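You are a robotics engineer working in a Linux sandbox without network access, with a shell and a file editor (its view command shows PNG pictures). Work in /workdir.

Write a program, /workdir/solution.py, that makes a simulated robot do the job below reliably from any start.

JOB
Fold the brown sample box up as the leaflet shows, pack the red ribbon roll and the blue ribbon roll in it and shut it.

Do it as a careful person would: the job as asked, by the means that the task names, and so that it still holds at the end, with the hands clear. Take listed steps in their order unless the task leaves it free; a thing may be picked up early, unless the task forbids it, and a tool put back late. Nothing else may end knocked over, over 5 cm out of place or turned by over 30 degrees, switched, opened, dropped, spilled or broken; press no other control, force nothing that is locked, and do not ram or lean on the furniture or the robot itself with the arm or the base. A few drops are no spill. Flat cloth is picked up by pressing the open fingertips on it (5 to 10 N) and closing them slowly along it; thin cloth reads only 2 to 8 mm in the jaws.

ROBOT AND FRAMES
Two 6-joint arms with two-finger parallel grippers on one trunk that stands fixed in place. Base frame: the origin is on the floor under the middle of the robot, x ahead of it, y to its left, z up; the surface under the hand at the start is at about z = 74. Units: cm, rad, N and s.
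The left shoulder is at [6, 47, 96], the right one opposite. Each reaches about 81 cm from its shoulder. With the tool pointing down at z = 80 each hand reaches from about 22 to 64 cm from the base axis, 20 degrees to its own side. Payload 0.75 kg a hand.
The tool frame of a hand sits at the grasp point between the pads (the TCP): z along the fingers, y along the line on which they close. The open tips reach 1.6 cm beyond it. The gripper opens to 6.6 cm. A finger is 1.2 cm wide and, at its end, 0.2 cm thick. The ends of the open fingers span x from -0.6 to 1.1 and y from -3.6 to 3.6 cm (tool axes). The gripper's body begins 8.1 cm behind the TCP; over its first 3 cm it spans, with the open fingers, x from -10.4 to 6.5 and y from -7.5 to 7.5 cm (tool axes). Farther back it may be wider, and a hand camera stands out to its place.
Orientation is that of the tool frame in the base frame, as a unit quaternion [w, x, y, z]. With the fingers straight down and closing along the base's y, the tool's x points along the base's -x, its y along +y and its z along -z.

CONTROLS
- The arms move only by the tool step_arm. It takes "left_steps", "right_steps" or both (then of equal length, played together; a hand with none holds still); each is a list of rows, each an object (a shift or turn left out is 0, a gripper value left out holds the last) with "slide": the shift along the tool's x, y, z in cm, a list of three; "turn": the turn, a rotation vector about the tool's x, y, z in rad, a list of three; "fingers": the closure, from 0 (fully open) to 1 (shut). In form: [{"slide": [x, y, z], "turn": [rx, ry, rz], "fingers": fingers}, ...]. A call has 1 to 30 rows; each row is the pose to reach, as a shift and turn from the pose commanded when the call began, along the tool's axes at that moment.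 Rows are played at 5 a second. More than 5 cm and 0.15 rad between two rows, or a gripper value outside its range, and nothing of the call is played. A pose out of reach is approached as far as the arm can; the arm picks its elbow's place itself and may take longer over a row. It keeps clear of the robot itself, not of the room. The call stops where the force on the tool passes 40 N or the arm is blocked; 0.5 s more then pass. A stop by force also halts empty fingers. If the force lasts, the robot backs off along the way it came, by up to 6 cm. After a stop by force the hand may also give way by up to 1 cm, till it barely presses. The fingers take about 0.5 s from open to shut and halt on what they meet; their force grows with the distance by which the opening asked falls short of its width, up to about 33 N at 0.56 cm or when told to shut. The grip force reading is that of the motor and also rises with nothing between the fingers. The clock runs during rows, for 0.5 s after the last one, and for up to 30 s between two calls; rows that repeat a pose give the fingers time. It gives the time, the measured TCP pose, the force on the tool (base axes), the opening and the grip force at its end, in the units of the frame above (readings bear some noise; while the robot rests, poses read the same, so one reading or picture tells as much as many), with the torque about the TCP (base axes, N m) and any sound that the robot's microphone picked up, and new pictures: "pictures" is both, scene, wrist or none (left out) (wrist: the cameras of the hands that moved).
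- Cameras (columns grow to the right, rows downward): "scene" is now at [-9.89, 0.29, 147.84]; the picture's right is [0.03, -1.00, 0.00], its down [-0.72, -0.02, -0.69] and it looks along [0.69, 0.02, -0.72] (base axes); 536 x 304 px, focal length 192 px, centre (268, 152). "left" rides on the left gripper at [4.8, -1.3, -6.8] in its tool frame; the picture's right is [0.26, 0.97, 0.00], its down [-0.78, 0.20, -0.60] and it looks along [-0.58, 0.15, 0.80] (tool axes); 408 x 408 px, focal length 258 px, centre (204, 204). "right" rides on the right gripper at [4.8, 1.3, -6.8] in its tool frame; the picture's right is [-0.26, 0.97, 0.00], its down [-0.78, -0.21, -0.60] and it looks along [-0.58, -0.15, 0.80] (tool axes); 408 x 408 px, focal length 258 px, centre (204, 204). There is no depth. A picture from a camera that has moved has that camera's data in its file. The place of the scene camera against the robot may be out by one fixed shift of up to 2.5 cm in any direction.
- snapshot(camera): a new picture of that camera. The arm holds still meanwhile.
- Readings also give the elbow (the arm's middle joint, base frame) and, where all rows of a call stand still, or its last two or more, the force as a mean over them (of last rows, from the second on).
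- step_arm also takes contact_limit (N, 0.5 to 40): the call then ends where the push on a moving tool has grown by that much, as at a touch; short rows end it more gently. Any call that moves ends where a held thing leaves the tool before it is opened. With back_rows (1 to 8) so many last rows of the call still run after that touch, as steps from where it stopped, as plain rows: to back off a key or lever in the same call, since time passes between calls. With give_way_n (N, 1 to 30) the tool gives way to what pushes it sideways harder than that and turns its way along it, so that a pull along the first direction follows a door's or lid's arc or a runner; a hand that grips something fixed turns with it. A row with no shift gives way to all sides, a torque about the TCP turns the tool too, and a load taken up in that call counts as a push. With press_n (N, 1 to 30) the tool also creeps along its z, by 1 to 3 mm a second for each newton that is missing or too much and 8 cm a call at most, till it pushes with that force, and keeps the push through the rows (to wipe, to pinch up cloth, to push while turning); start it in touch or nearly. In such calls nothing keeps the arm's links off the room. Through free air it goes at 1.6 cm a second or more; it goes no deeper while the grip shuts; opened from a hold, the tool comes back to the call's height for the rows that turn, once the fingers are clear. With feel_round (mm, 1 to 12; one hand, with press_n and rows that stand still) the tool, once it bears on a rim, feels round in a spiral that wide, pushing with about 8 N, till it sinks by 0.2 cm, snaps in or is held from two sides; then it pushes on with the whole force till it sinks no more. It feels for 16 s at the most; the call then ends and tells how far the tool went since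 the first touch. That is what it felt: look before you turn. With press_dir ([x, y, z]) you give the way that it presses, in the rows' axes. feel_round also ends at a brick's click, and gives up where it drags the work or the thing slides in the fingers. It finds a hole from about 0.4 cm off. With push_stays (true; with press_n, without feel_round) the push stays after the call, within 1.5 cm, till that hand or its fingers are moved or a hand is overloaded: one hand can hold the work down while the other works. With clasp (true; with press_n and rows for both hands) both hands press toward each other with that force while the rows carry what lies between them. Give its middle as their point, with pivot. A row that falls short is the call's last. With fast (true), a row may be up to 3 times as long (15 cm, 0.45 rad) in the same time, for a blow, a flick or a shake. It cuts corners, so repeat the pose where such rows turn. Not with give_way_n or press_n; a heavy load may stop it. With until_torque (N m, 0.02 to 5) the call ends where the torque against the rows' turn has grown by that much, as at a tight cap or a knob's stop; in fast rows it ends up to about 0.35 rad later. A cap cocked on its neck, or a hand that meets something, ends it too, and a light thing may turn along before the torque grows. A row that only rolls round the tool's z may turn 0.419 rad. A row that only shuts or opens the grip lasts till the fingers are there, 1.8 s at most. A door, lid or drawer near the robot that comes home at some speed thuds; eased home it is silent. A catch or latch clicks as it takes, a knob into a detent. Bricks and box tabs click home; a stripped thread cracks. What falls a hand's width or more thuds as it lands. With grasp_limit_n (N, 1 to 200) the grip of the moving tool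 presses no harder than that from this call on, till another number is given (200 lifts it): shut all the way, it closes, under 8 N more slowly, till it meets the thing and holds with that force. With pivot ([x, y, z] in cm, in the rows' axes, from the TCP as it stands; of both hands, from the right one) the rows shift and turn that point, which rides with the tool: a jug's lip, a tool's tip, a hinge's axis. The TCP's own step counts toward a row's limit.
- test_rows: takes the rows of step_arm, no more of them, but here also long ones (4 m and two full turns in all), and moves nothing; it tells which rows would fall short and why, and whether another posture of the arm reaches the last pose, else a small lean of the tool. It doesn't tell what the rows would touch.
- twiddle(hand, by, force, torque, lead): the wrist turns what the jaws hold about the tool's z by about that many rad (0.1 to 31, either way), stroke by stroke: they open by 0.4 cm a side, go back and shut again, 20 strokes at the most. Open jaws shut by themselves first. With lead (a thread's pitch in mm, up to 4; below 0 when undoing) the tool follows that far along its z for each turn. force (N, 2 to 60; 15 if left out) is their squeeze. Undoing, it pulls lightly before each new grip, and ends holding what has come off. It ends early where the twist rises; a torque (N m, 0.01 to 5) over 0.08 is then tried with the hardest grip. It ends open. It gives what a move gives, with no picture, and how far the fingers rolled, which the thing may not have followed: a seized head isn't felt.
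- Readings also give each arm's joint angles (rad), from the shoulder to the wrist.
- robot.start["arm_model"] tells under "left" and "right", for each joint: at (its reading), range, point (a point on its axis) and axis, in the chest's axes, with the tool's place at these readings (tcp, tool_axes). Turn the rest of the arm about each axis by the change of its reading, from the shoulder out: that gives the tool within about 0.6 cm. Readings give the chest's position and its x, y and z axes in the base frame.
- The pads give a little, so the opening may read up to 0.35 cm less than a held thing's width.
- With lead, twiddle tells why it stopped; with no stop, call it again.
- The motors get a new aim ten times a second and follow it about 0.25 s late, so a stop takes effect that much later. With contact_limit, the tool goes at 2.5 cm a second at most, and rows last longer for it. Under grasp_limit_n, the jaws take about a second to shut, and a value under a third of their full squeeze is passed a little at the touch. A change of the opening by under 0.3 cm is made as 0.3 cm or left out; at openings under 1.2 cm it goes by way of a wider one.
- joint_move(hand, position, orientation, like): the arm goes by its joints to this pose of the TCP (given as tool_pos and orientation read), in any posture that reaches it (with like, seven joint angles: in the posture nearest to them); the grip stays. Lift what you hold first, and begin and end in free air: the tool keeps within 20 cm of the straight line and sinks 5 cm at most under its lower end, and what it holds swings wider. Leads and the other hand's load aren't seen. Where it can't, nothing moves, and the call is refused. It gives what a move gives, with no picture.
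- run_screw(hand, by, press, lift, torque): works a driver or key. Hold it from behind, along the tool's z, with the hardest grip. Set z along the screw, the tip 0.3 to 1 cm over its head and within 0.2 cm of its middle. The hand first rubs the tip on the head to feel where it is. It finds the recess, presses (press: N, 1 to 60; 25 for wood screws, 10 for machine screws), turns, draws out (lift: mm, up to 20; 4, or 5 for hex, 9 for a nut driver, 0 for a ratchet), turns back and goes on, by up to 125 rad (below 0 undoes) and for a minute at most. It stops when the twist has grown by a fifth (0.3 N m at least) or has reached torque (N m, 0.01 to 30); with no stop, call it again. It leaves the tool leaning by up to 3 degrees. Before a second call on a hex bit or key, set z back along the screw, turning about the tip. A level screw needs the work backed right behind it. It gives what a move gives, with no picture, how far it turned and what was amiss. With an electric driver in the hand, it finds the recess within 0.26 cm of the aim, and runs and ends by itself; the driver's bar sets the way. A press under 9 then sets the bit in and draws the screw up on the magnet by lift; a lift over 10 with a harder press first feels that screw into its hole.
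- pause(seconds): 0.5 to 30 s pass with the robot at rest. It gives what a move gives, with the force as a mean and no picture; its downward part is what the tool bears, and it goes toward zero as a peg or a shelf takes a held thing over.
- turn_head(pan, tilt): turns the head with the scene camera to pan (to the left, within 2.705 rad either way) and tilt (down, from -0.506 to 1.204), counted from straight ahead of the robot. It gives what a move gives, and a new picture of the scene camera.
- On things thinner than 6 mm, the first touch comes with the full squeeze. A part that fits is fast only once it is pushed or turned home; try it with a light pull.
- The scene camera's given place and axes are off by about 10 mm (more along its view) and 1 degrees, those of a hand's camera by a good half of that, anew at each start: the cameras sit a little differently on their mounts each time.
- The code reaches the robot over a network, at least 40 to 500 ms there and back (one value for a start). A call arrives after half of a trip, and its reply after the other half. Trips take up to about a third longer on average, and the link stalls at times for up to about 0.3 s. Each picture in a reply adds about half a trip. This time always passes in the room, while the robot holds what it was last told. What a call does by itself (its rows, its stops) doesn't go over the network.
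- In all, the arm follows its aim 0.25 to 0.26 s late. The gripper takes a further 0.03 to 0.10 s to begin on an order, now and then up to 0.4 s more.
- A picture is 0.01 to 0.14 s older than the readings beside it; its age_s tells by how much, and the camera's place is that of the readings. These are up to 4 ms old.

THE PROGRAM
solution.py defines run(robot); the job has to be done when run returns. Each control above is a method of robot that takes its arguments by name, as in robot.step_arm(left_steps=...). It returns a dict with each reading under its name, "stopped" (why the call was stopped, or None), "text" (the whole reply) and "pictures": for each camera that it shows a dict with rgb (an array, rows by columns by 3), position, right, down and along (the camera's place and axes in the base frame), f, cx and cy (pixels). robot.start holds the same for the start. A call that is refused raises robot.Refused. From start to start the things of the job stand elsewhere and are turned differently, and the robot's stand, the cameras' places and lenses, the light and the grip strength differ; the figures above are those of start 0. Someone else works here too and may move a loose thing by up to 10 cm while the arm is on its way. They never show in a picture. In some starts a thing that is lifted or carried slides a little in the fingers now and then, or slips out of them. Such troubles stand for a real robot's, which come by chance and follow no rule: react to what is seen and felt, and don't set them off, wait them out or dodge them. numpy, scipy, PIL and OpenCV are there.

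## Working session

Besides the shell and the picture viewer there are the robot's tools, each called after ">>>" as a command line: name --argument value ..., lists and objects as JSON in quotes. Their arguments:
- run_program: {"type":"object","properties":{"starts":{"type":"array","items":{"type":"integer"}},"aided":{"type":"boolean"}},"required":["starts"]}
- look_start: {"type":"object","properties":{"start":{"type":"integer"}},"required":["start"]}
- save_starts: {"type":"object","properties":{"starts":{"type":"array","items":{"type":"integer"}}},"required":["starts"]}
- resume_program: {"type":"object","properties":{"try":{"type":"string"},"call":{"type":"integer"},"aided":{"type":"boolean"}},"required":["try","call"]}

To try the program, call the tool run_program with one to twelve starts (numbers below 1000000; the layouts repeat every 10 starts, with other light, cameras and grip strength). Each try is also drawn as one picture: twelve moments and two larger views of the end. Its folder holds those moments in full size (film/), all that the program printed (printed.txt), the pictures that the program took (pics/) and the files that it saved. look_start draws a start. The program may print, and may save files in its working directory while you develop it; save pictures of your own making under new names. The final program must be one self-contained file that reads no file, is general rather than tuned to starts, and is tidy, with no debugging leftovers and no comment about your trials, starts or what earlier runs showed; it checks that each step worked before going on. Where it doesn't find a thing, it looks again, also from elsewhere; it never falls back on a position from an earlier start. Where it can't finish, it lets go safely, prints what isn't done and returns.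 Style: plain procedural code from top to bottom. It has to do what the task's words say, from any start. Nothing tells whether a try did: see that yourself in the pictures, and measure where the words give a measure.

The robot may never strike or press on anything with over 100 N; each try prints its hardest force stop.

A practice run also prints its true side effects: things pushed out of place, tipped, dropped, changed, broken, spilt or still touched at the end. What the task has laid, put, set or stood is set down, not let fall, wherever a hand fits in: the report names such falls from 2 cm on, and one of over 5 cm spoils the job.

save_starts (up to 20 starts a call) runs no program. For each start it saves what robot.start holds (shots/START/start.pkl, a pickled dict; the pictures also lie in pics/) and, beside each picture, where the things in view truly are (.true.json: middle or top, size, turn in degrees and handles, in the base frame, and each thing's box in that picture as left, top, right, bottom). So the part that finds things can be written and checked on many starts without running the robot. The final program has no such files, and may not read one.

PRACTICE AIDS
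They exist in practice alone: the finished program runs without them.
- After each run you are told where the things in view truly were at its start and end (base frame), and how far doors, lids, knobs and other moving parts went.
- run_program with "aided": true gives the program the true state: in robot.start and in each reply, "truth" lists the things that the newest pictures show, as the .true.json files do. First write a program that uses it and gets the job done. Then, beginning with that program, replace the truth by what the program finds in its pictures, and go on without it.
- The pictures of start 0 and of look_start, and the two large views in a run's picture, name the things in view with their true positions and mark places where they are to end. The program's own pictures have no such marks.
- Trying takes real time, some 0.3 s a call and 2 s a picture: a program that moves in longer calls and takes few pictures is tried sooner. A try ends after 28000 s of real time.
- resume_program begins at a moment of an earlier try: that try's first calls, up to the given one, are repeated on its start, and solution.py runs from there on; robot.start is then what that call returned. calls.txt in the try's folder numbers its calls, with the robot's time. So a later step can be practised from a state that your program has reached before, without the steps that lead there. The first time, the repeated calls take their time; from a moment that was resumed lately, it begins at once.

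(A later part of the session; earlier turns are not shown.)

>>> run_program --starts '[150,151,152,153,154,155,156,157,158,159,160,166]' --aided true

```text
start 150: the program ran to its end; ended at 2133 s after 1224 calls; force stops 0; side effects: none; picture: runs/084_start150/film.png
truly, at the start (base frame, cm): brown sample box middle [32.7, -18.6, 74.1], turned 151.0 degrees; ribbon roll middle [52.2, 0.3, 74.9], turned -117.0 degrees; brown sample box inside top [32.6, -18.7, 74.3], turned 151.0 degrees; ribbon roll middle [56.9, -10.1, 74.9], turned -171.0 degrees; brown sample box left side middle [41.5, -23.5, 74.1], turned to -0.0 degrees (shut 90.0, open 0.0); brown sample box left back ear middle [36.4, -32.7, 74.1], turned to 0.0 degrees (shut 90.0, open 0.0); brown sample box back wall middle [27.5, -27.9, 74.1], turned to -0.0 degrees (shut 90.0, open 0.0); brown sample box left front ear middle [46.7, -14.1, 74.1], turned to -0.0 degrees (shut 90.0, open 0.0); brown sample box left lid wing middle [30.5, -41.4, 74.1], turned to 0.0 degrees (shut 90.0, open 0.0); box leaflet middle [60.8, -47.5, 87.3], turned -147.0 degrees; brown sample box front wall middle [37.8, -9.3, 74.1], turned to -0.0 degrees (shut 90.0, open 0.0); brown sample box lid middle [22.7, -36.7, 74.1], turned to 0.0 degrees (shut 90.0, open 0.0); brown sample box right front ear middle [29.0, -4.3, 74.1], turned to -0.0 degrees (shut 90.0, open 0.0); brown sample box inner wall middle [40.5, -4.4, 74.1], turned to 0.0 degrees (shut 90.0, open 0.0); brown sample box wall top middle [39.2, -6.8, 74.1], turned to -0.0 degrees (shut 90.0, open 0.0); brown sample box right side middle [23.8, -13.7, 74.1], turned to -0.0 degrees (shut 90.0, open 0.0)
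truly, at the end (base frame, cm): brown sample box back wall middle [36.8, -16.3, 76.6], turned to 87.4 degrees (shut 90.0, open 0.0); box leaflet middle [60.8, -47.5, 87.3], turned -147.0 degrees; brown sample box lid middle [36.7, -8.8, 79.0], turned to 92.7 degrees (shut 90.0, open 0.0); brown sample box right lid wing middle [29.7, -8.6, 77.1], turned to 94.8 degrees (shut 90.0, open 0.0); brown sample box right side middle [29.0, -8.2, 76.6], turned to 89.5 degrees (shut 90.0, open 0.0); brown sample box wall top middle [36.6, -0.2, 79.0], turned to 91.6 degrees (shut 90.0, open 0.0); brown sample box left side middle [44.4, -8.0, 76.6], turned to 89.5 degrees (shut 90.0, open 0.0); brown sample box front wall middle [36.6, 0.1, 76.6], turned to 89.4 degrees (shut 90.0, open 0.0); brown sample box inner wall middle [36.6, -0.6, 76.6], turned to 87.6 degrees (shut 90.0, open 0.0); brown sample box lid flap middle [36.6, -1.0, 77.0], turned to 86.9 degrees (shut 90.0, open 0.0)
truly, parts that move: brown sample box left side turns from 90 (shut) to 0 (open) degrees: -0 at the start, -0 to 140.6 on the way, 89.5 at the end; brown sample box left back ear turns from 90 (shut) to 0 (open) degrees: 0 at the start, -12.6 to 157.4 on the way, 89.5 at the end; brown sample box back wall turns from 90 (shut) to 0 (open) degrees: -0 at the start, -1.3 to 90.5 on the way, 87.4 at the end; brown sample box left front ear turns from 90 (shut) to 0 (open) degrees: -0 at the start, -12.6 to 160.9 on the way, 89.6 at the end; brown sample box left lid wing turns from 90 (shut) to 0 (open) degrees: 0 at the start, 0 to 161.8 on the way, 91.9 at the end; brown sample box front wall turns from 90 (shut) to 0 (open) degrees: -0 at the start, -0.3 to 91 on the way, 89.4 at the end;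 brown sample box lid turns from 90 (shut) to 0 (open) degrees: 0 at the start, -0.6 to 92.7 on the way, 92.7 at the end; brown sample box right front ear turns from 90 (shut) to 0 (open) degrees: -0 at the start, -27.9 to 162.9 on the way, 89.6 at the end
The box is folded, packed and shut.

start 151: the program ran to its end; ended at 1820 s after 1191 calls; force stops 0; side effects: none; picture: runs/084_start151/film.png
truly, at the start (base frame, cm): brown sample box middle [45.9, 3.9, 74.1], turned -178.0 degrees; ribbon roll middle [35.3, 30.0, 74.9], turned -91.0 degrees; brown sample box inside top [45.9, 3.8, 74.3], turned -178.0 degrees; ribbon roll middle [47.2, 32.2, 74.9], turned -73.0 degrees; brown sample box right back ear middle [36.3, -7.0, 74.1], turned to 0.0 degrees (shut 90.0, open 0.0); brown sample box right side middle [35.8, 3.5, 74.1], turned to -0.0 degrees (shut 90.0, open 0.0); brown sample box right lid wing middle [37.7, -17.5, 74.1], turned to 0.0 degrees (shut 90.0, open 0.0); brown sample box right front ear middle [35.4, 14.3, 74.1], turned to -0.0 degrees (shut 90.0, open 0.0); brown sample box back wall middle [46.4, -6.7, 74.1], turned to -0.0 degrees (shut 90.0, open 0.0); brown sample box inner wall middle [45.3, 20.1, 74.1], turned to 0.0 degrees (shut 90.0, open 0.0); brown sample box wall top middle [45.4, 17.3, 74.1], turned to -0.0 degrees (shut 90.0, open 0.0); brown sample box lid middle [46.8, -16.8, 74.1], turned to 0.0 degrees (shut 90.0, open 0.0); brown sample box front wall middle [45.5, 14.6, 74.1], turned to -0.0 degrees (shut 90.0, open 0.0); brown sample box left back ear middle [56.5, -6.2, 74.1], turned to 0.0 degrees (shut 90.0, open 0.0); brown sample box left side middle [56.0, 4.4, 74.1], turned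 to -0.0 degrees (shut 90.0, open 0.0); brown sample box left front ear middle [55.6, 15.1, 74.1], turned to -0.0 degrees (shut 90.0, open 0.0)
truly, at the end (base frame, cm): brown sample box middle [39.1, 1.5, 74.1], turned -179.0 degrees; brown sample box wall top middle [38.9, 9.3, 79.1], turned to 88.6 degrees (shut 90.0, open 0.0); brown sample box front wall middle [38.9, 9.6, 76.6], turned to 89.5 degrees (shut 90.0, open 0.0); brown sample box inner wall middle [38.9, 9.0, 76.6], turned to 91.8 degrees (shut 90.0, open 0.0); brown sample box lid middle [39.1, 0.8, 78.7], turned to 94.8 degrees (shut 90.0, open 0.0); brown sample box right side middle [31.4, 1.3, 76.6], turned to 89.7 degrees (shut 90.0, open 0.0); brown sample box back wall middle [39.2, -6.8, 76.6], turned to 87.6 degrees (shut 90.0, open 0.0); brown sample box left side middle [46.7, 1.6, 76.6], turned to 89.7 degrees (shut 90.0, open 0.0)
truly, parts that move: brown sample box right back ear turns from 90 (shut) to 0 (open) degrees: 0 at the start, -27.9 to 152.4 on the way, 89.4 at the end; brown sample box right side turns from 90 (shut) to 0 (open) degrees: -0 at the start, -0 to 146.9 on the way, 89.7 at the end; brown sample box right lid wing turns from 90 (shut) to 0 (open) degrees: 0 at the start, 0 to 168.9 on the way, 95.1 at the end; brown sample box right front ear turns from 90 (shut) to 0 (open) degrees: -0 at the start, -27.9 to 165.4 on the way, 89.6 at the end; brown sample box back wall turns from 90 (shut) to 0 (open) degrees: -0 at the start, -1.4 to 90.5 on the way, 87.6 at the end; brown sample box inner wall turns from 90 (shut) to 0 (open) degrees: 0 at the start, -0.1 to 123 on the way, 91.8 at the end; brown sample box wall top turns from 90 (shut) to 0 (open)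 degrees: -0 at the start, -3.2 to 90.2 on the way, 88.6 at the end; brown sample box lid turns from 90 (shut) to 0 (open) degrees: 0 at the start, -1 to 94.9 on the way, 94.8 at the end
The box is folded, packed and shut.

start 152: the program ran to its end; ended at 1733 s after 1172 calls; force stops 2, the hardest at 40 N; side effects: none; picture: runs/084_start152/film.png
truly, at the start (base frame, cm): brown sample box middle [46.4, 2.5, 74.1], turned 176.0 degrees; ribbon roll middle [32.7, 29.4, 74.9], turned -111.0 degrees; brown sample box inside top [46.4, 2.3, 74.3], turned 176.0 degrees; ribbon roll middle [57.8, 28.4, 74.9], turned -101.0 degrees; brown sample box right front ear middle [37.2, 14.0, 74.1], turned to -0.0 degrees (shut 90.0, open 0.0); brown sample box inner wall middle [47.6, 18.6, 74.1], turned to 0.0 degrees (shut 90.0, open 0.0); brown sample box wall top middle [47.4, 15.9, 74.1], turned to -0.0 degrees (shut 90.0, open 0.0); brown sample box front wall middle [47.2, 13.1, 74.1], turned to -0.0 degrees (shut 90.0, open 0.0); brown sample box right back ear middle [35.5, -7.3, 74.1], turned to 0.0 degrees (shut 90.0, open 0.0); brown sample box right side middle [36.3, 3.3, 74.1], turned to -0.0 degrees (shut 90.0, open 0.0); brown sample box right lid wing middle [35.7, -17.8, 74.1], turned to 0.0 degrees (shut 90.0, open 0.0); brown sample box back wall middle [45.6, -8.1, 74.1], turned to -0.0 degrees (shut 90.0, open 0.0); brown sample box left front ear middle [57.3, 12.4, 74.1], turned to -0.0 degrees (shut 90.0, open 0.0); brown sample box lid middle [44.8, -18.2, 74.1], turned to 0.0 degrees (shut 90.0, open 0.0); brown sample box left side middle [56.5, 1.7, 74.1], turned to -0.0 degrees (shut 90.0, open 0.0); brown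 sample box left back ear middle [55.7, -8.8, 74.1], turned to 0.0 degrees (shut 90.0, open 0.0)
truly, at the end (base frame, cm): brown sample box middle [40.0, -2.5, 74.1], turned -179.0 degrees; brown sample box wall top middle [39.9, 5.4, 79.1], turned to 88.3 degrees (shut 90.0, open 0.0); brown sample box front wall middle [39.9, 5.7, 76.6], turned to 89.4 degrees (shut 90.0, open 0.0); brown sample box inner wall middle [39.9, 5.0, 76.7], turned to 91.2 degrees (shut 90.0, open 0.0); brown sample box back wall middle [40.1, -10.8, 76.6], turned to 87.6 degrees (shut 90.0, open 0.0); brown sample box right side middle [32.3, -2.6, 76.6], turned to 89.6 degrees (shut 90.0, open 0.0); brown sample box lid middle [40.0, -3.2, 78.7], turned to 94.8 degrees (shut 90.0, open 0.0); brown sample box left side middle [47.7, -2.4, 76.6], turned to 89.6 degrees (shut 90.0, open 0.0)
truly, parts that move: brown sample box right front ear turns from 90 (shut) to 0 (open) degrees: -0 at the start, -19.2 to 164.2 on the way, 89.6 at the end; brown sample box inner wall turns from 90 (shut) to 0 (open) degrees: 0 at the start, -0.2 to 123.3 on the way, 91.2 at the end; brown sample box wall top turns from 90 (shut) to 0 (open) degrees: -0 at the start, -3.7 to 93.9 on the way, 88.3 at the end; brown sample box front wall turns from 90 (shut) to 0 (open) degrees: -0 at the start, -1.1 to 92 on the way, 89.4 at the end; brown sample box right back ear turns from 90 (shut) to 0 (open) degrees: 0 at the start, -19.2 to 153.6 on the way, 89.7 at the end; brown sample box right side turns from 90 (shut) to 0 (open) degrees: -0 at the start, -0 to 143.2 on the way, 89.6 at the end; brown sample box right lid wing turns from 90 (shut) to 0 (open) degrees: 0 at the start, 0 to 168.7 on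 the way, 94.2 at the end; brown sample box back wall turns from 90 (shut) to 0 (open) degrees: -0 at the start, -1 to 90.5 on the way, 87.6 at the end
The box is folded, packed and shut.

start 153: the program ran to its end; ended at 1813 s after 1224 calls; force stops 1, the hardest at 40 N; side effects: none; picture: runs/084_start153/film.png
truly, at the start (base frame, cm): brown sample box middle [41.5, 4.2, 74.1], turned 144.0 degrees; ribbon roll middle [35.3, 28.0, 74.9], turned -72.0 degrees; brown sample box inside top [41.4, 4.0, 74.3], turned 144.0 degrees; ribbon roll middle [50.6, 28.4, 74.9], turned -91.0 degrees; brown sample box right back ear middle [27.1, 1.6, 74.1], turned to 0.0 degrees (shut 90.0, open 0.0); brown sample box back wall middle [35.2, -4.4, 74.1], turned to -0.0 degrees (shut 90.0, open 0.0); brown sample box right lid wing middle [21.7, -7.5, 74.1], turned to 0.0 degrees (shut 90.0, open 0.0); brown sample box right side middle [33.3, 10.1, 74.1], turned to -0.0 degrees (shut 90.0, open 0.0); brown sample box lid middle [29.3, -12.6, 74.1], turned to 0.0 degrees (shut 90.0, open 0.0); brown sample box left back ear middle [43.4, -10.3, 74.1], turned to 0.0 degrees (shut 90.0, open 0.0); brown sample box left lid wing middle [36.4, -18.2, 74.1], turned to 0.0 degrees (shut 90.0, open 0.0); brown sample box lid flap middle [23.6, -20.4, 74.1], turned to 0.0 degrees (shut 90.0, open 0.0); brown sample box left side middle [49.7, -1.8, 74.1], turned to -0.0 degrees (shut 90.0, open 0.0); brown sample box right front ear middle [39.7, 18.8, 74.1], turned to -0.0 degrees (shut 90.0, open 0.0); brown sample box front wall middle [47.8, 12.8, 74.1], turned to -0.0 degrees (shut 90.0, open 0.0); brown sample box wall top middle [49.4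, 15.0, 74.1], turned to -0.0 degrees (shut 90.0, open 0.0)
truly, at the end (base frame, cm): brown sample box wall top middle [38.3, 8.7, 79.1], turned to 88.1 degrees (shut 90.0, open 0.0); brown sample box front wall middle [38.3, 9.0, 76.6], turned to 89.4 degrees (shut 90.0, open 0.0); brown sample box inner wall middle [38.4, 8.3, 76.7], turned to 91.1 degrees (shut 90.0, open 0.0); brown sample box lid middle [39.5, 0.2, 78.9], turned to 93.7 degrees (shut 90.0, open 0.0); brown sample box right side middle [31.8, -0.1, 76.6], turned to 89.4 degrees (shut 90.0, open 0.0); brown sample box right lid wing middle [32.5, -0.5, 77.0], turned to 95.3 degrees (shut 90.0, open 0.0); brown sample box back wall middle [40.6, -7.3, 76.6], turned to 87.5 degrees (shut 90.0, open 0.0); brown sample box left side middle [47.0, 2.0, 76.6], turned to 89.4 degrees (shut 90.0, open 0.0)
truly, parts that move: brown sample box right back ear turns from 90 (shut) to 0 (open) degrees: 0 at the start, -24 to 152.4 on the way, 89.8 at the end; brown sample box back wall turns from 90 (shut) to 0 (open) degrees: -0 at the start, -1.3 to 90.5 on the way, 87.5 at the end; brown sample box right lid wing turns from 90 (shut) to 0 (open) degrees: 0 at the start, 0 to 170.7 on the way, 95.3 at the end; brown sample box right side turns from 90 (shut) to 0 (open) degrees: -0 at the start, -0 to 145 on the way, 89.4 at the end; brown sample box lid turns from 90 (shut) to 0 (open) degrees: 0 at the start, -0.6 to 93.7 on the way, 93.7 at the end; brown sample box left back ear turns from 90 (shut) to 0 (open) degrees: 0 at the start, -6.2 to 151.6 on the way, 89.8 at the end; brown sample box left lid wing turns from 90 (shut) to 0 (open) degrees: 0 at the start, 0 to 167.8 on the way, 94.6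 at the end; brown sample box lid flap turns from 90 (shut) to 0 (open) degrees: 0 at the start, 0 to 140.1 on the way, 89.8 at the end
The box is folded, packed and shut.

start 154: the program ran to its end; ended at 1783 s after 1152 calls; force stops 3, the hardest at 40 N; side effects: none; picture: runs/084_start154/film.png
truly, at the start (base frame, cm): brown sample box middle [43.5, 1.9, 74.1], turned -166.0 degrees; ribbon roll middle [35.5, 33.8, 74.9], turned -105.0 degrees; brown sample box inside top [43.5, 1.7, 74.3], turned -166.0 degrees; ribbon roll middle [50.9, 31.0, 74.9], turned -119.0 degrees; brown sample box inner wall middle [39.4, 17.5, 74.1], turned to 0.0 degrees (shut 90.0, open 0.0); brown sample box wall top middle [40.1, 14.9, 74.1], turned to -0.0 degrees (shut 90.0, open 0.0); brown sample box left front ear middle [50.6, 14.8, 74.1], turned to -0.0 degrees (shut 90.0, open 0.0); brown sample box front wall middle [40.8, 12.2, 74.1], turned to -0.0 degrees (shut 90.0, open 0.0); brown sample box right front ear middle [31.0, 9.8, 74.1], turned to -0.0 degrees (shut 90.0, open 0.0); brown sample box lid flap middle [51.0, -27.5, 74.1], turned to 0.0 degrees (shut 90.0, open 0.0); brown sample box left side middle [53.3, 4.4, 74.1], turned to -0.0 degrees (shut 90.0, open 0.0)
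truly, at the end (base frame, cm): brown sample box middle [39.1, -0.9, 74.1], turned 176.0 degrees; brown sample box wall top middle [39.7, 6.9, 79.1], turned to 88.2 degrees (shut 90.0, open 0.0); brown sample box front wall middle [39.7, 7.2, 76.6], turned to 89.4 degrees (shut 90.0, open 0.0); brown sample box inner wall middle [39.7, 6.5, 76.7], turned to 91.6 degrees (shut 90.0, open 0.0); brown sample box back wall middle [38.5, -9.1, 76.6], turned to 89.5 degrees (shut 90.0, open 0.0); brown sample box right side middle [31.4, -0.3, 76.6], turned to 89.4 degrees (shut 90.0, open 0.0); brown sample box right lid wing middle [32.0, -0.7, 76.9], turned to 94.7 degrees (shut 90.0, open 0.0); brown sample box lid middle [39.0, -1.5, 78.8], turned to 92.3 degrees (shut 90.0, open 0.0); brown sample box left side middle [46.7, -1.5, 76.6], turned to 89.4 degrees (shut 90.0, open 0.0)
truly, parts that move: brown sample box inner wall turns from 90 (shut) to 0 (open) degrees: 0 at the start, 0 to 121.9 on the way, 91.6 at the end; brown sample box wall top turns from 90 (shut) to 0 (open) degrees: -0 at the start, -3.2 to 93.9 on the way, 88.2 at the end; brown sample box left front ear turns from 90 (shut) to 0 (open) degrees: -0 at the start, -10 to 162.7 on the way, 89.6 at the end; brown sample box front wall turns from 90 (shut) to 0 (open) degrees: -0 at the start, -0.3 to 91.8 on the way, 89.4 at the end; brown sample box right front ear turns from 90 (shut) to 0 (open) degrees: -0 at the start, -16.4 to 166.9 on the way, 89.6 at the end; brown sample box lid flap turns from 90 (shut) to 0 (open) degrees: 0 at the start, 0 to 128.9 on the way, 89.9 at the end; brown sample box left side turns from 90 (shut) to 0 (open) degrees: -0 at the start, -0 to 139.4 on the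 way, 89.4 at the end; brown sample box right lid wing turns from 90 (shut) to 0 (open) degrees: 0 at the start, 0 to 168.4 on the way, 94.7 at the end
The box is folded, packed and shut.

start 155: the program ran to its end; ended at 1775 s after 1173 calls; force stops 3, the hardest at 40 N; side effects: none; picture: runs/084_start155/film.png
truly, at the start (base frame, cm): brown sample box middle [46.3, -1.5, 74.1], turned -168.0 degrees; ribbon roll middle [42.6, 33.1, 74.9], turned -101.0 degrees; brown sample box inside top [46.4, -1.6, 74.3], turned -168.0 degrees; ribbon roll middle [51.7, 28.6, 74.9], turned -58.0 degrees; brown sample box right side middle [36.4, -3.6, 74.1], turned to -0.0 degrees (shut 90.0, open 0.0); brown sample box right back ear middle [38.7, -13.9, 74.1], turned to 0.0 degrees (shut 90.0, open 0.0); brown sample box right front ear middle [34.2, 6.9, 74.1], turned to -0.0 degrees (shut 90.0, open 0.0); brown sample box back wall middle [48.6, -11.9, 74.1], turned to -0.0 degrees (shut 90.0, open 0.0); brown sample box front wall middle [44.1, 8.9, 74.1], turned to -0.0 degrees (shut 90.0, open 0.0); brown sample box right lid wing middle [41.9, -24.0, 74.1], turned to 0.0 degrees (shut 90.0, open 0.0); brown sample box wall top middle [43.5, 11.6, 74.1], turned to -0.0 degrees (shut 90.0, open 0.0); brown sample box lid middle [50.7, -21.7, 74.1], turned to 0.0 degrees (shut 90.0, open 0.0); brown sample box left side middle [56.2, 0.7, 74.1], turned to -0.0 degrees (shut 90.0, open 0.0); brown sample box inner wall middle [42.9, 14.3, 74.1], turned to 0.0 degrees (shut 90.0, open 0.0); brown sample box left back ear middle [58.4, -9.7, 74.1], turned to 0.0 degrees (shut 90.0, open 0.0); brown sample box left front ear middle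 [53.9, 11.2, 74.1], turned to -0.0 degrees (shut 90.0, open 0.0)
truly, at the end (base frame, cm): brown sample box middle [39.1, 1.9, 74.1], turned -179.0 degrees; brown sample box wall top middle [38.9, 9.7, 79.1], turned to 88.3 degrees (shut 90.0, open 0.0); brown sample box right front ear middle [34.1, 9.6, 76.6], turned to 89.6 degrees (shut 90.0, open 0.0); brown sample box front wall middle [38.9, 10.1, 76.6], turned to 89.4 degrees (shut 90.0, open 0.0); brown sample box inner wall middle [38.9, 9.4, 76.6], turned to 90.8 degrees (shut 90.0, open 0.0); brown sample box lid middle [39.1, 1.2, 78.8], turned to 93.9 degrees (shut 90.0, open 0.0); brown sample box right side middle [31.4, 1.7, 76.6], turned to 89.5 degrees (shut 90.0, open 0.0); brown sample box back wall middle [39.3, -6.4, 76.6], turned to 87.5 degrees (shut 90.0, open 0.0); brown sample box left side middle [46.8, 2.1, 76.6], turned to 89.5 degrees (shut 90.0, open 0.0)
truly, parts that move: brown sample box right side turns from 90 (shut) to 0 (open) degrees: -0 at the start, -0 to 145.2 on the way, 89.5 at the end; brown sample box right back ear turns from 90 (shut) to 0 (open) degrees: 0 at the start, -24.3 to 154.8 on the way, 89.5 at the end; brown sample box right front ear turns from 90 (shut) to 0 (open) degrees: -0 at the start, -24.4 to 166.6 on the way, 89.6 at the end; brown sample box back wall turns from 90 (shut) to 0 (open) degrees: -0 at the start, -1.2 to 90.5 on the way, 87.5 at the end; brown sample box front wall turns from 90 (shut) to 0 (open) degrees: -0 at the start, -0.2 to 92.3 on the way, 89.4 at the end; brown sample box right lid wing turns from 90 (shut) to 0 (open) degrees: 0 at the start, 0 to 167.1 on the way, 93.9 at the end; brown sample box wall top turns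 from 90 (shut) to 0 (open) degrees: -0 at the start, -3.3 to 93.8 on the way, 88.3 at the end; brown sample box lid turns from 90 (shut) to 0 (open) degrees: 0 at the start, -0.5 to 93.9 on the way, 93.9 at the end
The box is folded, packed and shut.

start 156: the program ran to its end; ended at 2174 s after 1169 calls; force stops 1, the hardest at 40 N; side effects: none; picture: runs/084_start156/film.png
truly, at the start (base frame, cm): brown sample box middle [41.6, -20.1, 74.1], turned 130.0 degrees; ribbon roll middle [46.8, 2.8, 74.9], turned -171.0 degrees; brown sample box inside top [41.5, -20.2, 74.3], turned 130.0 degrees; ribbon roll middle [61.0, -5.5, 74.9], turned -121.0 degrees; brown sample box back wall middle [33.5, -27.0, 74.1], turned to -0.0 degrees (shut 90.0, open 0.0); brown sample box right back ear middle [27.0, -19.2, 74.1], turned to 0.0 degrees (shut 90.0, open 0.0); brown sample box right side middle [35.0, -12.4, 74.1], turned to -0.0 degrees (shut 90.0, open 0.0); brown sample box left back ear middle [40.1, -34.6, 74.1], turned to 0.0 degrees (shut 90.0, open 0.0); brown sample box left side middle [48.1, -27.8, 74.1], turned to -0.0 degrees (shut 90.0, open 0.0); brown sample box lid middle [25.8, -33.5, 74.1], turned to 0.0 degrees (shut 90.0, open 0.0); brown sample box right lid wing middle [19.7, -26.8, 74.1], turned to 0.0 degrees (shut 90.0, open 0.0); brown sample box front wall middle [49.7, -13.2, 74.1], turned to -0.0 degrees (shut 90.0, open 0.0); brown sample box left lid wing middle [31.5, -40.6, 74.1], turned to 0.0 degrees (shut 90.0, open 0.0); brown sample box right front ear middle [43.2, -5.4, 74.1], turned to -0.0 degrees (shut 90.0, open 0.0); brown sample box wall top middle [51.8, -11.4, 74.1], turned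 to -0.0 degrees (shut 90.0, open 0.0); brown sample box left front ear middle [56.3, -20.8, 74.1], turned to -0.0 degrees (shut 90.0, open 0.0)
truly, at the end (base frame, cm): brown sample box middle [37.8, -0.6, 74.1], turned -176.0 degrees; brown sample box wall top middle [37.2, 7.2, 79.1], turned to 88.4 degrees (shut 90.0, open 0.0); brown sample box front wall middle [37.1, 7.6, 76.6], turned to 89.5 degrees (shut 90.0, open 0.0); brown sample box right front ear middle [32.4, 6.9, 76.6], turned to 89.6 degrees (shut 90.0, open 0.0); brown sample box inner wall middle [37.2, 6.9, 76.6], turned to 91.7 degrees (shut 90.0, open 0.0); box leaflet middle [61.7, -45.5, 87.3], turned -145.0 degrees; brown sample box back wall middle [38.4, -8.8, 76.6], turned to 87.5 degrees (shut 90.0, open 0.0); brown sample box lid middle [37.8, -1.3, 78.9], turned to 93.5 degrees (shut 90.0, open 0.0); brown sample box right side middle [30.1, -1.2, 76.6], turned to 89.4 degrees (shut 90.0, open 0.0); brown sample box left side middle [45.4, 0.0, 76.6], turned to 89.4 degrees (shut 90.0, open 0.0)
truly, parts that move: brown sample box back wall turns from 90 (shut) to 0 (open) degrees: -0 at the start, -1.2 to 90.5 on the way, 87.5 at the end; brown sample box right back ear turns from 90 (shut) to 0 (open) degrees: 0 at the start, -18.1 to 155 on the way, 89.5 at the end; brown sample box right side turns from 90 (shut) to 0 (open) degrees: -0 at the start, -0 to 142.8 on the way, 89.4 at the end; brown sample box left back ear turns from 90 (shut) to 0 (open) degrees: 0 at the start, -15.8 to 152.3 on the way, 89.5 at the end; brown sample box left side turns from 90 (shut) to 0 (open) degrees: -0 at the start, -0 to 141.9 on the way, 89.4 at the end; brown sample box lid turns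 from 90 (shut) to 0 (open) degrees: 0 at the start, -0.4 to 93.5 on the way, 93.5 at the end; brown sample box right lid wing turns from 90 (shut) to 0 (open) degrees: 0 at the start, 0 to 166.6 on the way, 95.4 at the end; brown sample box front wall turns from 90 (shut) to 0 (open) degrees: -0 at the start, -0.3 to 91 on the way, 89.5 at the end
The box is folded, packed and shut.

start 157: the program ran to its end; ended at 2103 s after 1211 calls; force stops 3, the hardest at 40 N; side effects: none; picture: runs/084_start157/film.png
truly, at the start (base frame, cm): brown sample box middle [44.5, -2.0, 74.1], turned -150.0 degrees; ribbon roll middle [39.6, 32.3, 74.9], turned -113.0 degrees; brown sample box inside top [44.6, -2.2, 74.3], turned -150.0 degrees; ribbon roll middle [56.7, 32.9, 74.9], turned -120.0 degrees; brown sample box right side middle [35.8, -7.1, 74.1], turned to -0.0 degrees (shut 90.0, open 0.0); brown sample box right front ear middle [30.4, 2.2, 74.1], turned to -0.0 degrees (shut 90.0, open 0.0); brown sample box right back ear middle [41.1, -16.2, 74.1], turned to 0.0 degrees (shut 90.0, open 0.0); brown sample box front wall middle [39.2, 7.2, 74.1], turned to -0.0 degrees (shut 90.0, open 0.0); brown sample box wall top middle [37.8, 9.6, 74.1], turned to -0.0 degrees (shut 90.0, open 0.0); brown sample box back wall middle [49.9, -11.2, 74.1], turned to -0.0 degrees (shut 90.0, open 0.0); brown sample box inner wall middle [36.4, 12.0, 74.1], turned to 0.0 degrees (shut 90.0, open 0.0); brown sample box left side middle [53.3, 3.1, 74.1], turned to -0.0 degrees (shut 90.0, open 0.0); brown sample box left front ear middle [47.9, 12.4, 74.1], turned to -0.0 degrees (shut 90.0, open 0.0); brown sample box right lid wing middle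 [47.3, -24.8, 74.1], turned to 0.0 degrees (shut 90.0, open 0.0); brown sample box left back ear middle [58.6, -6.1, 74.1], turned to 0.0 degrees (shut 90.0, open 0.0); brown sample box lid middle [55.0, -19.9, 74.1], turned to 0.0 degrees (shut 90.0, open 0.0)
truly, at the end (base frame, cm): brown sample box middle [40.4, -1.1, 74.1], turned -179.0 degrees; brown sample box wall top middle [40.3, 6.8, 79.1], turned to 88.0 degrees (shut 90.0, open 0.0); brown sample box right front ear middle [35.5, 6.7, 76.6], turned to 89.6 degrees (shut 90.0, open 0.0); brown sample box front wall middle [40.3, 7.1, 76.6], turned to 89.4 degrees (shut 90.0, open 0.0); brown sample box inner wall middle [40.3, 6.4, 76.7], turned to 91.4 degrees (shut 90.0, open 0.0); brown sample box right back ear middle [35.5, -9.0, 76.6], turned to 89.5 degrees (shut 90.0, open 0.0); brown sample box back wall middle [40.4, -9.4, 76.6], turned to 87.5 degrees (shut 90.0, open 0.0); brown sample box right side middle [32.7, -1.2, 76.6], turned to 89.4 degrees (shut 90.0, open 0.0); brown sample box lid middle [40.4, -1.8, 78.9], turned to 93.6 degrees (shut 90.0, open 0.0); brown sample box left side middle [48.0, -1.0, 76.6], turned to 89.4 degrees (shut 90.0, open 0.0)
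truly, parts that move: brown sample box right side turns from 90 (shut) to 0 (open) degrees: -0 at the start, -0 to 143 on the way, 89.4 at the end; brown sample box right front ear turns from 90 (shut) to 0 (open) degrees: -0 at the start, -18.8 to 163.9 on the way, 89.6 at the end; brown sample box right back ear turns from 90 (shut) to 0 (open) degrees: 0 at the start, -18.7 to 155.7 on the way, 89.5 at the end; brown sample box front wall turns from 90 (shut) to 0 (open) degrees: -0 at the start, -0.4 to 92.3 on the way, 89.4 at the end; brown sample box wall top turns from 90 (shut) to 0 (open) degrees: -0 at the start, -3.4 to 93.9 on the way, 88 at the end; brown sample box back wall turns from 90 (shut) to 0 (open) degrees: -0 at the start, -0.7 to 90.5 on the way, 87.5 at the end; brown sample box inner wall turns from 90 (shut) to 0 (open) degrees: 0 at the start, -0.3 to 122.8 on the way, 91.4 at the end; brown sample box left side turns from 90 (shut) to 0 (open) degrees: -0 at the start, -0 to 141.7 on the way, 89.4 at the end
The box is folded, packed and shut.

start 158: the program ran to its end; ended at 1668 s after 1150 calls; force stops 2, the hardest at 40 N; side effects: none; picture: runs/084_start158/film.png
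truly, at the start (base frame, cm): brown sample box middle [41.0, 6.5, 74.1], turned 152.0 degrees; ribbon roll middle [36.6, 31.9, 74.9], turned -87.0 degrees; brown sample box inside top [41.0, 6.4, 74.3], turned 152.0 degrees; ribbon roll middle [45.5, 30.8, 74.9], turned -114.0 degrees; brown sample box right back ear middle [27.2, 1.9, 74.1], turned to 0.0 degrees (shut 90.0, open 0.0); brown sample box back wall middle [36.1, -2.9, 74.1], turned to -0.0 degrees (shut 90.0, open 0.0); brown sample box right lid wing middle [23.2, -7.9, 74.1], turned to 0.0 degrees (shut 90.0, open 0.0); brown sample box lid middle [31.4, -11.8, 74.1], turned to 0.0 degrees (shut 90.0, open 0.0); brown sample box right front ear middle [37.1, 20.7, 74.1], turned to -0.0 degrees (shut 90.0, open 0.0); brown sample box right side middle [32.1, 11.2, 74.1], turned to -0.0 degrees (shut 90.0, open 0.0); brown sample box left back ear middle [45.0, -7.6, 74.1], turned to 0.0 degrees (shut 90.0, open 0.0); brown sample box left lid wing middle [39.2, -16.3, 74.1], turned to 0.0 degrees (shut 90.0, open 0.0); brown sample box lid flap middle [26.8, -20.3, 74.1], turned to 0.0 degrees (shut 90.0, open 0.0); brown sample box inner wall middle [48.6, 20.8, 74.1], turned to 0.0 degrees (shut 90.0, open 0.0); brown sample box wall top middle [47.3, 18.4, 74.1], turned to -0.0 degrees (shut 90.0, open 0.0); brown sample box left side middle [50.0, 1.8, 74.1], turned to -0.0 degrees (shut 90.0, open 0.0)
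truly, at the end (base frame, cm): brown sample box middle [40.0, -2.0, 74.1], turned 180.0 degrees; brown sample box wall top middle [40.0, 5.8, 79.1], turned to 88.5 degrees (shut 90.0, open 0.0); brown sample box right front ear middle [35.3, 5.9, 76.6], turned to 89.6 degrees (shut 90.0, open 0.0); brown sample box front wall middle [40.0, 6.2, 76.6], turned to 89.5 degrees (shut 90.0, open 0.0); brown sample box inner wall middle [40.0, 5.5, 76.6], turned to 91.5 degrees (shut 90.0, open 0.0); brown sample box back wall middle [39.9, -10.2, 76.6], turned to 88.7 degrees (shut 90.0, open 0.0); brown sample box right side middle [32.3, -1.9, 76.6], turned to 89.3 degrees (shut 90.0, open 0.0); brown sample box lid middle [39.9, -2.6, 78.9], turned to 92.3 degrees (shut 90.0, open 0.0); brown sample box right lid wing middle [32.9, -2.3, 77.0], turned to 94.1 degrees (shut 90.0, open 0.0); brown sample box left side middle [47.6, -2.1, 76.6], turned to 89.3 degrees (shut 90.0, open 0.0)
truly, parts that move: brown sample box right back ear turns from 90 (shut) to 0 (open) degrees: 0 at the start, -18.4 to 153.4 on the way, 89.8 at the end; brown sample box back wall turns from 90 (shut) to 0 (open) degrees: -0 at the start, -0.7 to 90.5 on the way, 88.7 at the end; brown sample box right lid wing turns from 90 (shut) to 0 (open) degrees: 0 at the start, 0 to 167.2 on the way, 94.1 at the end; brown sample box lid turns from 90 (shut) to 0 (open) degrees: 0 at the start, -1.2 to 92.3 on the way, 92.3 at the end; brown sample box right front ear turns from 90 (shut) to 0 (open) degrees: -0 at the start, -18.5 to 164.8 on the way, 89.6 at the end; brown sample box right side turns from 90 (shut) to 0 (open) degrees: -0 at the start, -0 to 142.9 on the way, 89.3 at the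 end; brown sample box left back ear turns from 90 (shut) to 0 (open) degrees: 0 at the start, -9.2 to 150 on the way, 89.8 at the end; brown sample box left lid wing turns from 90 (shut) to 0 (open) degrees: 0 at the start, 0 to 169.7 on the way, 94.5 at the end
The box is folded, packed and shut.

start 159: the program ran to its end; ended at 1973 s after 1182 calls; force stops 0; side effects: none; picture: runs/084_start159/film.png
truly, at the start (base frame, cm): brown sample box middle [39.8, 1.6, 74.1], turned 152.0 degrees; ribbon roll middle [46.2, 28.6, 74.9], turned -93.0 degrees; brown sample box inside top [39.7, 1.5, 74.3], turned 152.0 degrees; ribbon roll middle [58.6, 27.8, 74.9], turned -54.0 degrees; brown sample box right front ear middle [36.0, 15.9, 74.1], turned to -0.0 degrees (shut 90.0, open 0.0); brown sample box inner wall middle [47.5, 15.8, 74.1], turned to -0.0 degrees (shut 90.0, open 0.0); brown sample box wall top middle [46.2, 13.4, 74.1], turned to -0.0 degrees (shut 90.0, open 0.0); brown sample box right back ear middle [25.9, -2.8, 74.1], turned to 0.0 degrees (shut 90.0, open 0.0); brown sample box front wall middle [44.9, 11.0, 74.1], turned to -0.0 degrees (shut 90.0, open 0.0); brown sample box back wall middle [34.7, -7.7, 74.1], turned to -0.0 degrees (shut 90.0, open 0.0); brown sample box right side middle [30.9, 6.5, 74.1], turned to -0.0 degrees (shut 90.0, open 0.0); brown sample box right lid wing middle [21.8, -12.5, 74.1], turned to 0.0 degrees (shut 90.0, open 0.0); brown sample box lid middle [29.9, -16.6, 74.1], turned to 0.0 degrees (shut 90.0, open 0.0); brown sample box left back ear middle [43.6, -12.5, 74.1], turned to 0.0 degrees (shut 90.0, open 0.0); brown sample box left side middle [48.7, -3.2, 74.1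], turned to -0.0 degrees (shut 90.0, open 0.0); brown sample box left lid wing middle [37.7, -21.2, 74.1], turned to 0.0 degrees (shut 90.0, open 0.0)
truly, at the end (base frame, cm): brown sample box wall top middle [38.1, 9.1, 79.1], turned to 87.9 degrees (shut 90.0, open 0.0); brown sample box front wall middle [38.1, 9.4, 76.6], turned to 89.4 degrees (shut 90.0, open 0.0); brown sample box inner wall middle [38.2, 8.7, 76.7], turned to 91.2 degrees (shut 90.0, open 0.0); brown sample box lid middle [38.9, 0.6, 78.8], turned to 94.0 degrees (shut 90.0, open 0.0); brown sample box right side middle [31.2, 0.6, 76.6], turned to 89.5 degrees (shut 90.0, open 0.0); brown sample box right lid wing middle [31.9, 0.2, 76.9], turned to 94.8 degrees (shut 90.0, open 0.0); brown sample box left side middle [46.5, 1.9, 76.6], turned to 89.5 degrees (shut 90.0, open 0.0); brown sample box back wall middle [39.6, -7.0, 76.6], turned to 87.6 degrees (shut 90.0, open 0.0)
truly, parts that move: brown sample box right front ear turns from 90 (shut) to 0 (open) degrees: -0 at the start, -11.4 to 165.8 on the way, 89.6 at the end; brown sample box inner wall turns from 90 (shut) to 0 (open) degrees: -0 at the start, -0.3 to 122.4 on the way, 91.2 at the end; brown sample box wall top turns from 90 (shut) to 0 (open) degrees: -0 at the start, -3.4 to 93.9 on the way, 87.9 at the end; brown sample box right back ear turns from 90 (shut) to 0 (open) degrees: 0 at the start, -11.4 to 151.4 on the way, 89.5 at the end; brown sample box front wall turns from 90 (shut) to 0 (open) degrees: -0 at the start, -0.8 to 92.4 on the way, 89.4 at the end; brown sample box back wall turns from 90 (shut) to 0 (open) degrees: -0 at the start, -1.3 to 90.5 on the way, 87.6 at the end; brown sample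 box right side turns from 90 (shut) to 0 (open) degrees: -0 at the start, -0 to 140 on the way, 89.5 at the end; brown sample box right lid wing turns from 90 (shut) to 0 (open) degrees: 0 at the start, 0 to 166.3 on the way, 94.8 at the end
The box is folded, packed and shut.

start 160: the program ran to its end; ended at 2046 s after 1273 calls; force stops 2, the hardest at 40 N; side effects: none; picture: runs/084_start160/film.png
truly, at the start (base frame, cm): brown sample box middle [32.7, -18.6, 74.1], turned 151.0 degrees; ribbon roll middle [52.2, 0.3, 74.9], turned -117.0 degrees; brown sample box inside top [32.6, -18.7, 74.3], turned 151.0 degrees; ribbon roll middle [56.9, -10.1, 74.9], turned -171.0 degrees; brown sample box left back ear middle [36.4, -32.7, 74.1], turned to 0.0 degrees (shut 90.0, open 0.0); brown sample box back wall middle [27.5, -27.9, 74.1], turned to -0.0 degrees (shut 90.0, open 0.0); brown sample box left lid wing middle [30.5, -41.4, 74.1], turned to 0.0 degrees (shut 90.0, open 0.0); brown sample box left side middle [41.5, -23.5, 74.1], turned to -0.0 degrees (shut 90.0, open 0.0); brown sample box lid middle [22.7, -36.7, 74.1], turned to 0.0 degrees (shut 90.0, open 0.0); box leaflet middle [60.8, -47.5, 87.3], turned -147.0 degrees; brown sample box right side middle [23.8, -13.7, 74.1], turned to -0.0 degrees (shut 90.0, open 0.0); brown sample box lid flap middle [18.0, -45.2, 74.1], turned to 0.0 degrees (shut 90.0, open 0.0); brown sample box left front ear middle [46.7, -14.1, 74.1], turned to -0.0 degrees (shut 90.0, open 0.0); brown sample box front wall middle [37.8, -9.3, 74.1], turned to -0.0 degrees (shut 90.0, open 0.0); brown sample box wall top middle [39.2, -6.8, 74.1], turned to -0.0 degrees (shut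 90.0, open 0.0); brown sample box inner wall middle [40.5, -4.4, 74.1], turned to 0.0 degrees (shut 90.0, open 0.0)
truly, at the end (base frame, cm): brown sample box back wall middle [38.9, -14.0, 76.6], turned to 87.5 degrees (shut 90.0, open 0.0); box leaflet middle [60.8, -47.5, 87.3], turned -147.0 degrees; brown sample box wall top middle [42.7, 1.7, 79.1], turned to 87.1 degrees (shut 90.0, open 0.0); brown sample box lid middle [40.7, -6.6, 78.9], turned to 93.8 degrees (shut 90.0, open 0.0); brown sample box front wall middle [42.8, 2.0, 76.6], turned to 89.4 degrees (shut 90.0, open 0.0); brown sample box inner wall middle [42.6, 1.3, 76.7], turned to 92.6 degrees (shut 90.0, open 0.0); brown sample box right lid wing middle [33.9, -4.7, 77.0], turned to 95.2 degrees (shut 90.0, open 0.0); brown sample box right side middle [33.4, -4.1, 76.6], turned to 89.4 degrees (shut 90.0, open 0.0); brown sample box left side middle [48.3, -7.7, 76.6], turned to 89.4 degrees (shut 90.0, open 0.0)
truly, parts that move: brown sample box left back ear turns from 90 (shut) to 0 (open) degrees: 0 at the start, -16.6 to 153.9 on the way, 89.8 at the end; brown sample box back wall turns from 90 (shut) to 0 (open) degrees: -0 at the start, -1.3 to 90.5 on the way, 87.5 at the end; brown sample box left lid wing turns from 90 (shut) to 0 (open) degrees: 0 at the start, 0 to 159.3 on the way, 89.7 at the end; brown sample box left side turns from 90 (shut) to 0 (open) degrees: -0 at the start, -0 to 142.2 on the way, 89.4 at the end; brown sample box lid turns from 90 (shut) to 0 (open) degrees: 0 at the start, -0.6 to 93.8 on the way, 93.8 at the end; brown sample box right side turns from 90 (shut) to 0 (open) degrees: -0 at the start, -0 to 147 on the way, 89.4 at the end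; brown sample box lid flap turns from 90 (shut) to 0 (open) degrees: 0 at the start, 0 to 126.6 on the way, 85.3 at the end; brown sample box left front ear turns from 90 (shut) to 0 (open) degrees: -0 at the start, -16.6 to 161 on the way, 89.6 at the end
The box is folded, packed and shut.

start 166: the program ran to its end; ended at 2263 s after 1383 calls; force stops 3, the hardest at 40 N; side effects: none; picture: runs/084_start166/film.png
truly, at the start (base frame, cm): brown sample box middle [41.6, -20.1, 74.1], turned 130.0 degrees; ribbon roll middle [46.8, 2.8, 74.9], turned -171.0 degrees; brown sample box inside top [41.5, -20.2, 74.3], turned 130.0 degrees; ribbon roll middle [61.0, -5.5, 74.9], turned -121.0 degrees; brown sample box left back ear middle [40.1, -34.6, 74.1], turned to 0.0 degrees (shut 90.0, open 0.0); brown sample box left lid wing middle [31.5, -40.6, 74.1], turned to 0.0 degrees (shut 90.0, open 0.0); box leaflet middle [61.7, -45.5, 87.3], turned -145.0 degrees; brown sample box left side middle [48.1, -27.8, 74.1], turned to -0.0 degrees (shut 90.0, open 0.0); brown sample box back wall middle [33.5, -27.0, 74.1], turned to -0.0 degrees (shut 90.0, open 0.0); brown sample box right front ear middle [43.2, -5.4, 74.1], turned to -0.0 degrees (shut 90.0, open 0.0); brown sample box lid middle [25.8, -33.5, 74.1], turned to 0.0 degrees (shut 90.0, open 0.0); brown sample box right side middle [35.0, -12.4, 74.1], turned to -0.0 degrees (shut 90.0, open 0.0); brown sample box lid flap middle [18.5, -39.8, 74.1], turned to 0.0 degrees (shut 90.0, open 0.0); brown sample box right back ear middle [27.0, -19.2, 74.1], turned to 0.0 degrees (shut 90.0, open 0.0); brown sample box left front ear middle [56.3, -20.8, 74.1], turned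 to -0.0 degrees (shut 90.0, open 0.0); brown sample box right lid wing middle [19.7, -26.8, 74.1], turned to 0.0 degrees (shut 90.0, open 0.0)
truly, at the end (base frame, cm): brown sample box back wall middle [37.5, -17.3, 76.6], turned to 87.5 degrees (shut 90.0, open 0.0); box leaflet middle [61.7, -45.5, 87.3], turned -145.0 degrees; brown sample box lid middle [37.3, -9.7, 78.9], turned to 93.3 degrees (shut 90.0, open 0.0); brown sample box right lid wing middle [30.3, -9.6, 77.1], turned to 95.0 degrees (shut 90.0, open 0.0); brown sample box right side middle [29.6, -9.2, 76.6], turned to 89.5 degrees (shut 90.0, open 0.0); brown sample box wall top middle [37.1, -1.1, 79.0], turned to 91.0 degrees (shut 90.0, open 0.0); brown sample box left side middle [45.0, -8.8, 76.6], turned to 89.5 degrees (shut 90.0, open 0.0); brown sample box front wall middle [37.1, -0.8, 76.6], turned to 89.4 degrees (shut 90.0, open 0.0); brown sample box inner wall middle [37.1, -1.5, 76.6], turned to 88.1 degrees (shut 90.0, open 0.0)
truly, parts that move: brown sample box left back ear turns from 90 (shut) to 0 (open) degrees: 0 at the start, -21.1 to 152.1 on the way, 89.8 at the end; brown sample box left lid wing turns from 90 (shut) to 0 (open) degrees: 0 at the start, 0 to 168.7 on the way, 96.3 at the end; brown sample box left side turns from 90 (shut) to 0 (open) degrees: -0 at the start, -0 to 144 on the way, 89.5 at the end; brown sample box back wall turns from 90 (shut) to 0 (open) degrees: -0 at the start, -1.6 to 90.5 on the way, 87.5 at the end; brown sample box right front ear turns from 90 (shut) to 0 (open) degrees: -0 at the start, -17.7 to 165.4 on the way, 89.6 at the end; brown sample box lid turns from 90 (shut) to 0 (open) degrees: 0 at the start, -1.1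 to 93.3 on the way, 93.3 at the end; brown sample box right side turns from 90 (shut) to 0 (open) degrees: -0 at the start, -0 to 142.7 on the way, 89.5 at the end; brown sample box lid flap turns from 90 (shut) to 0 (open) degrees: 0 at the start, 0 to 138.3 on the way, 90 at the end
The box is folded, packed and shut.
```

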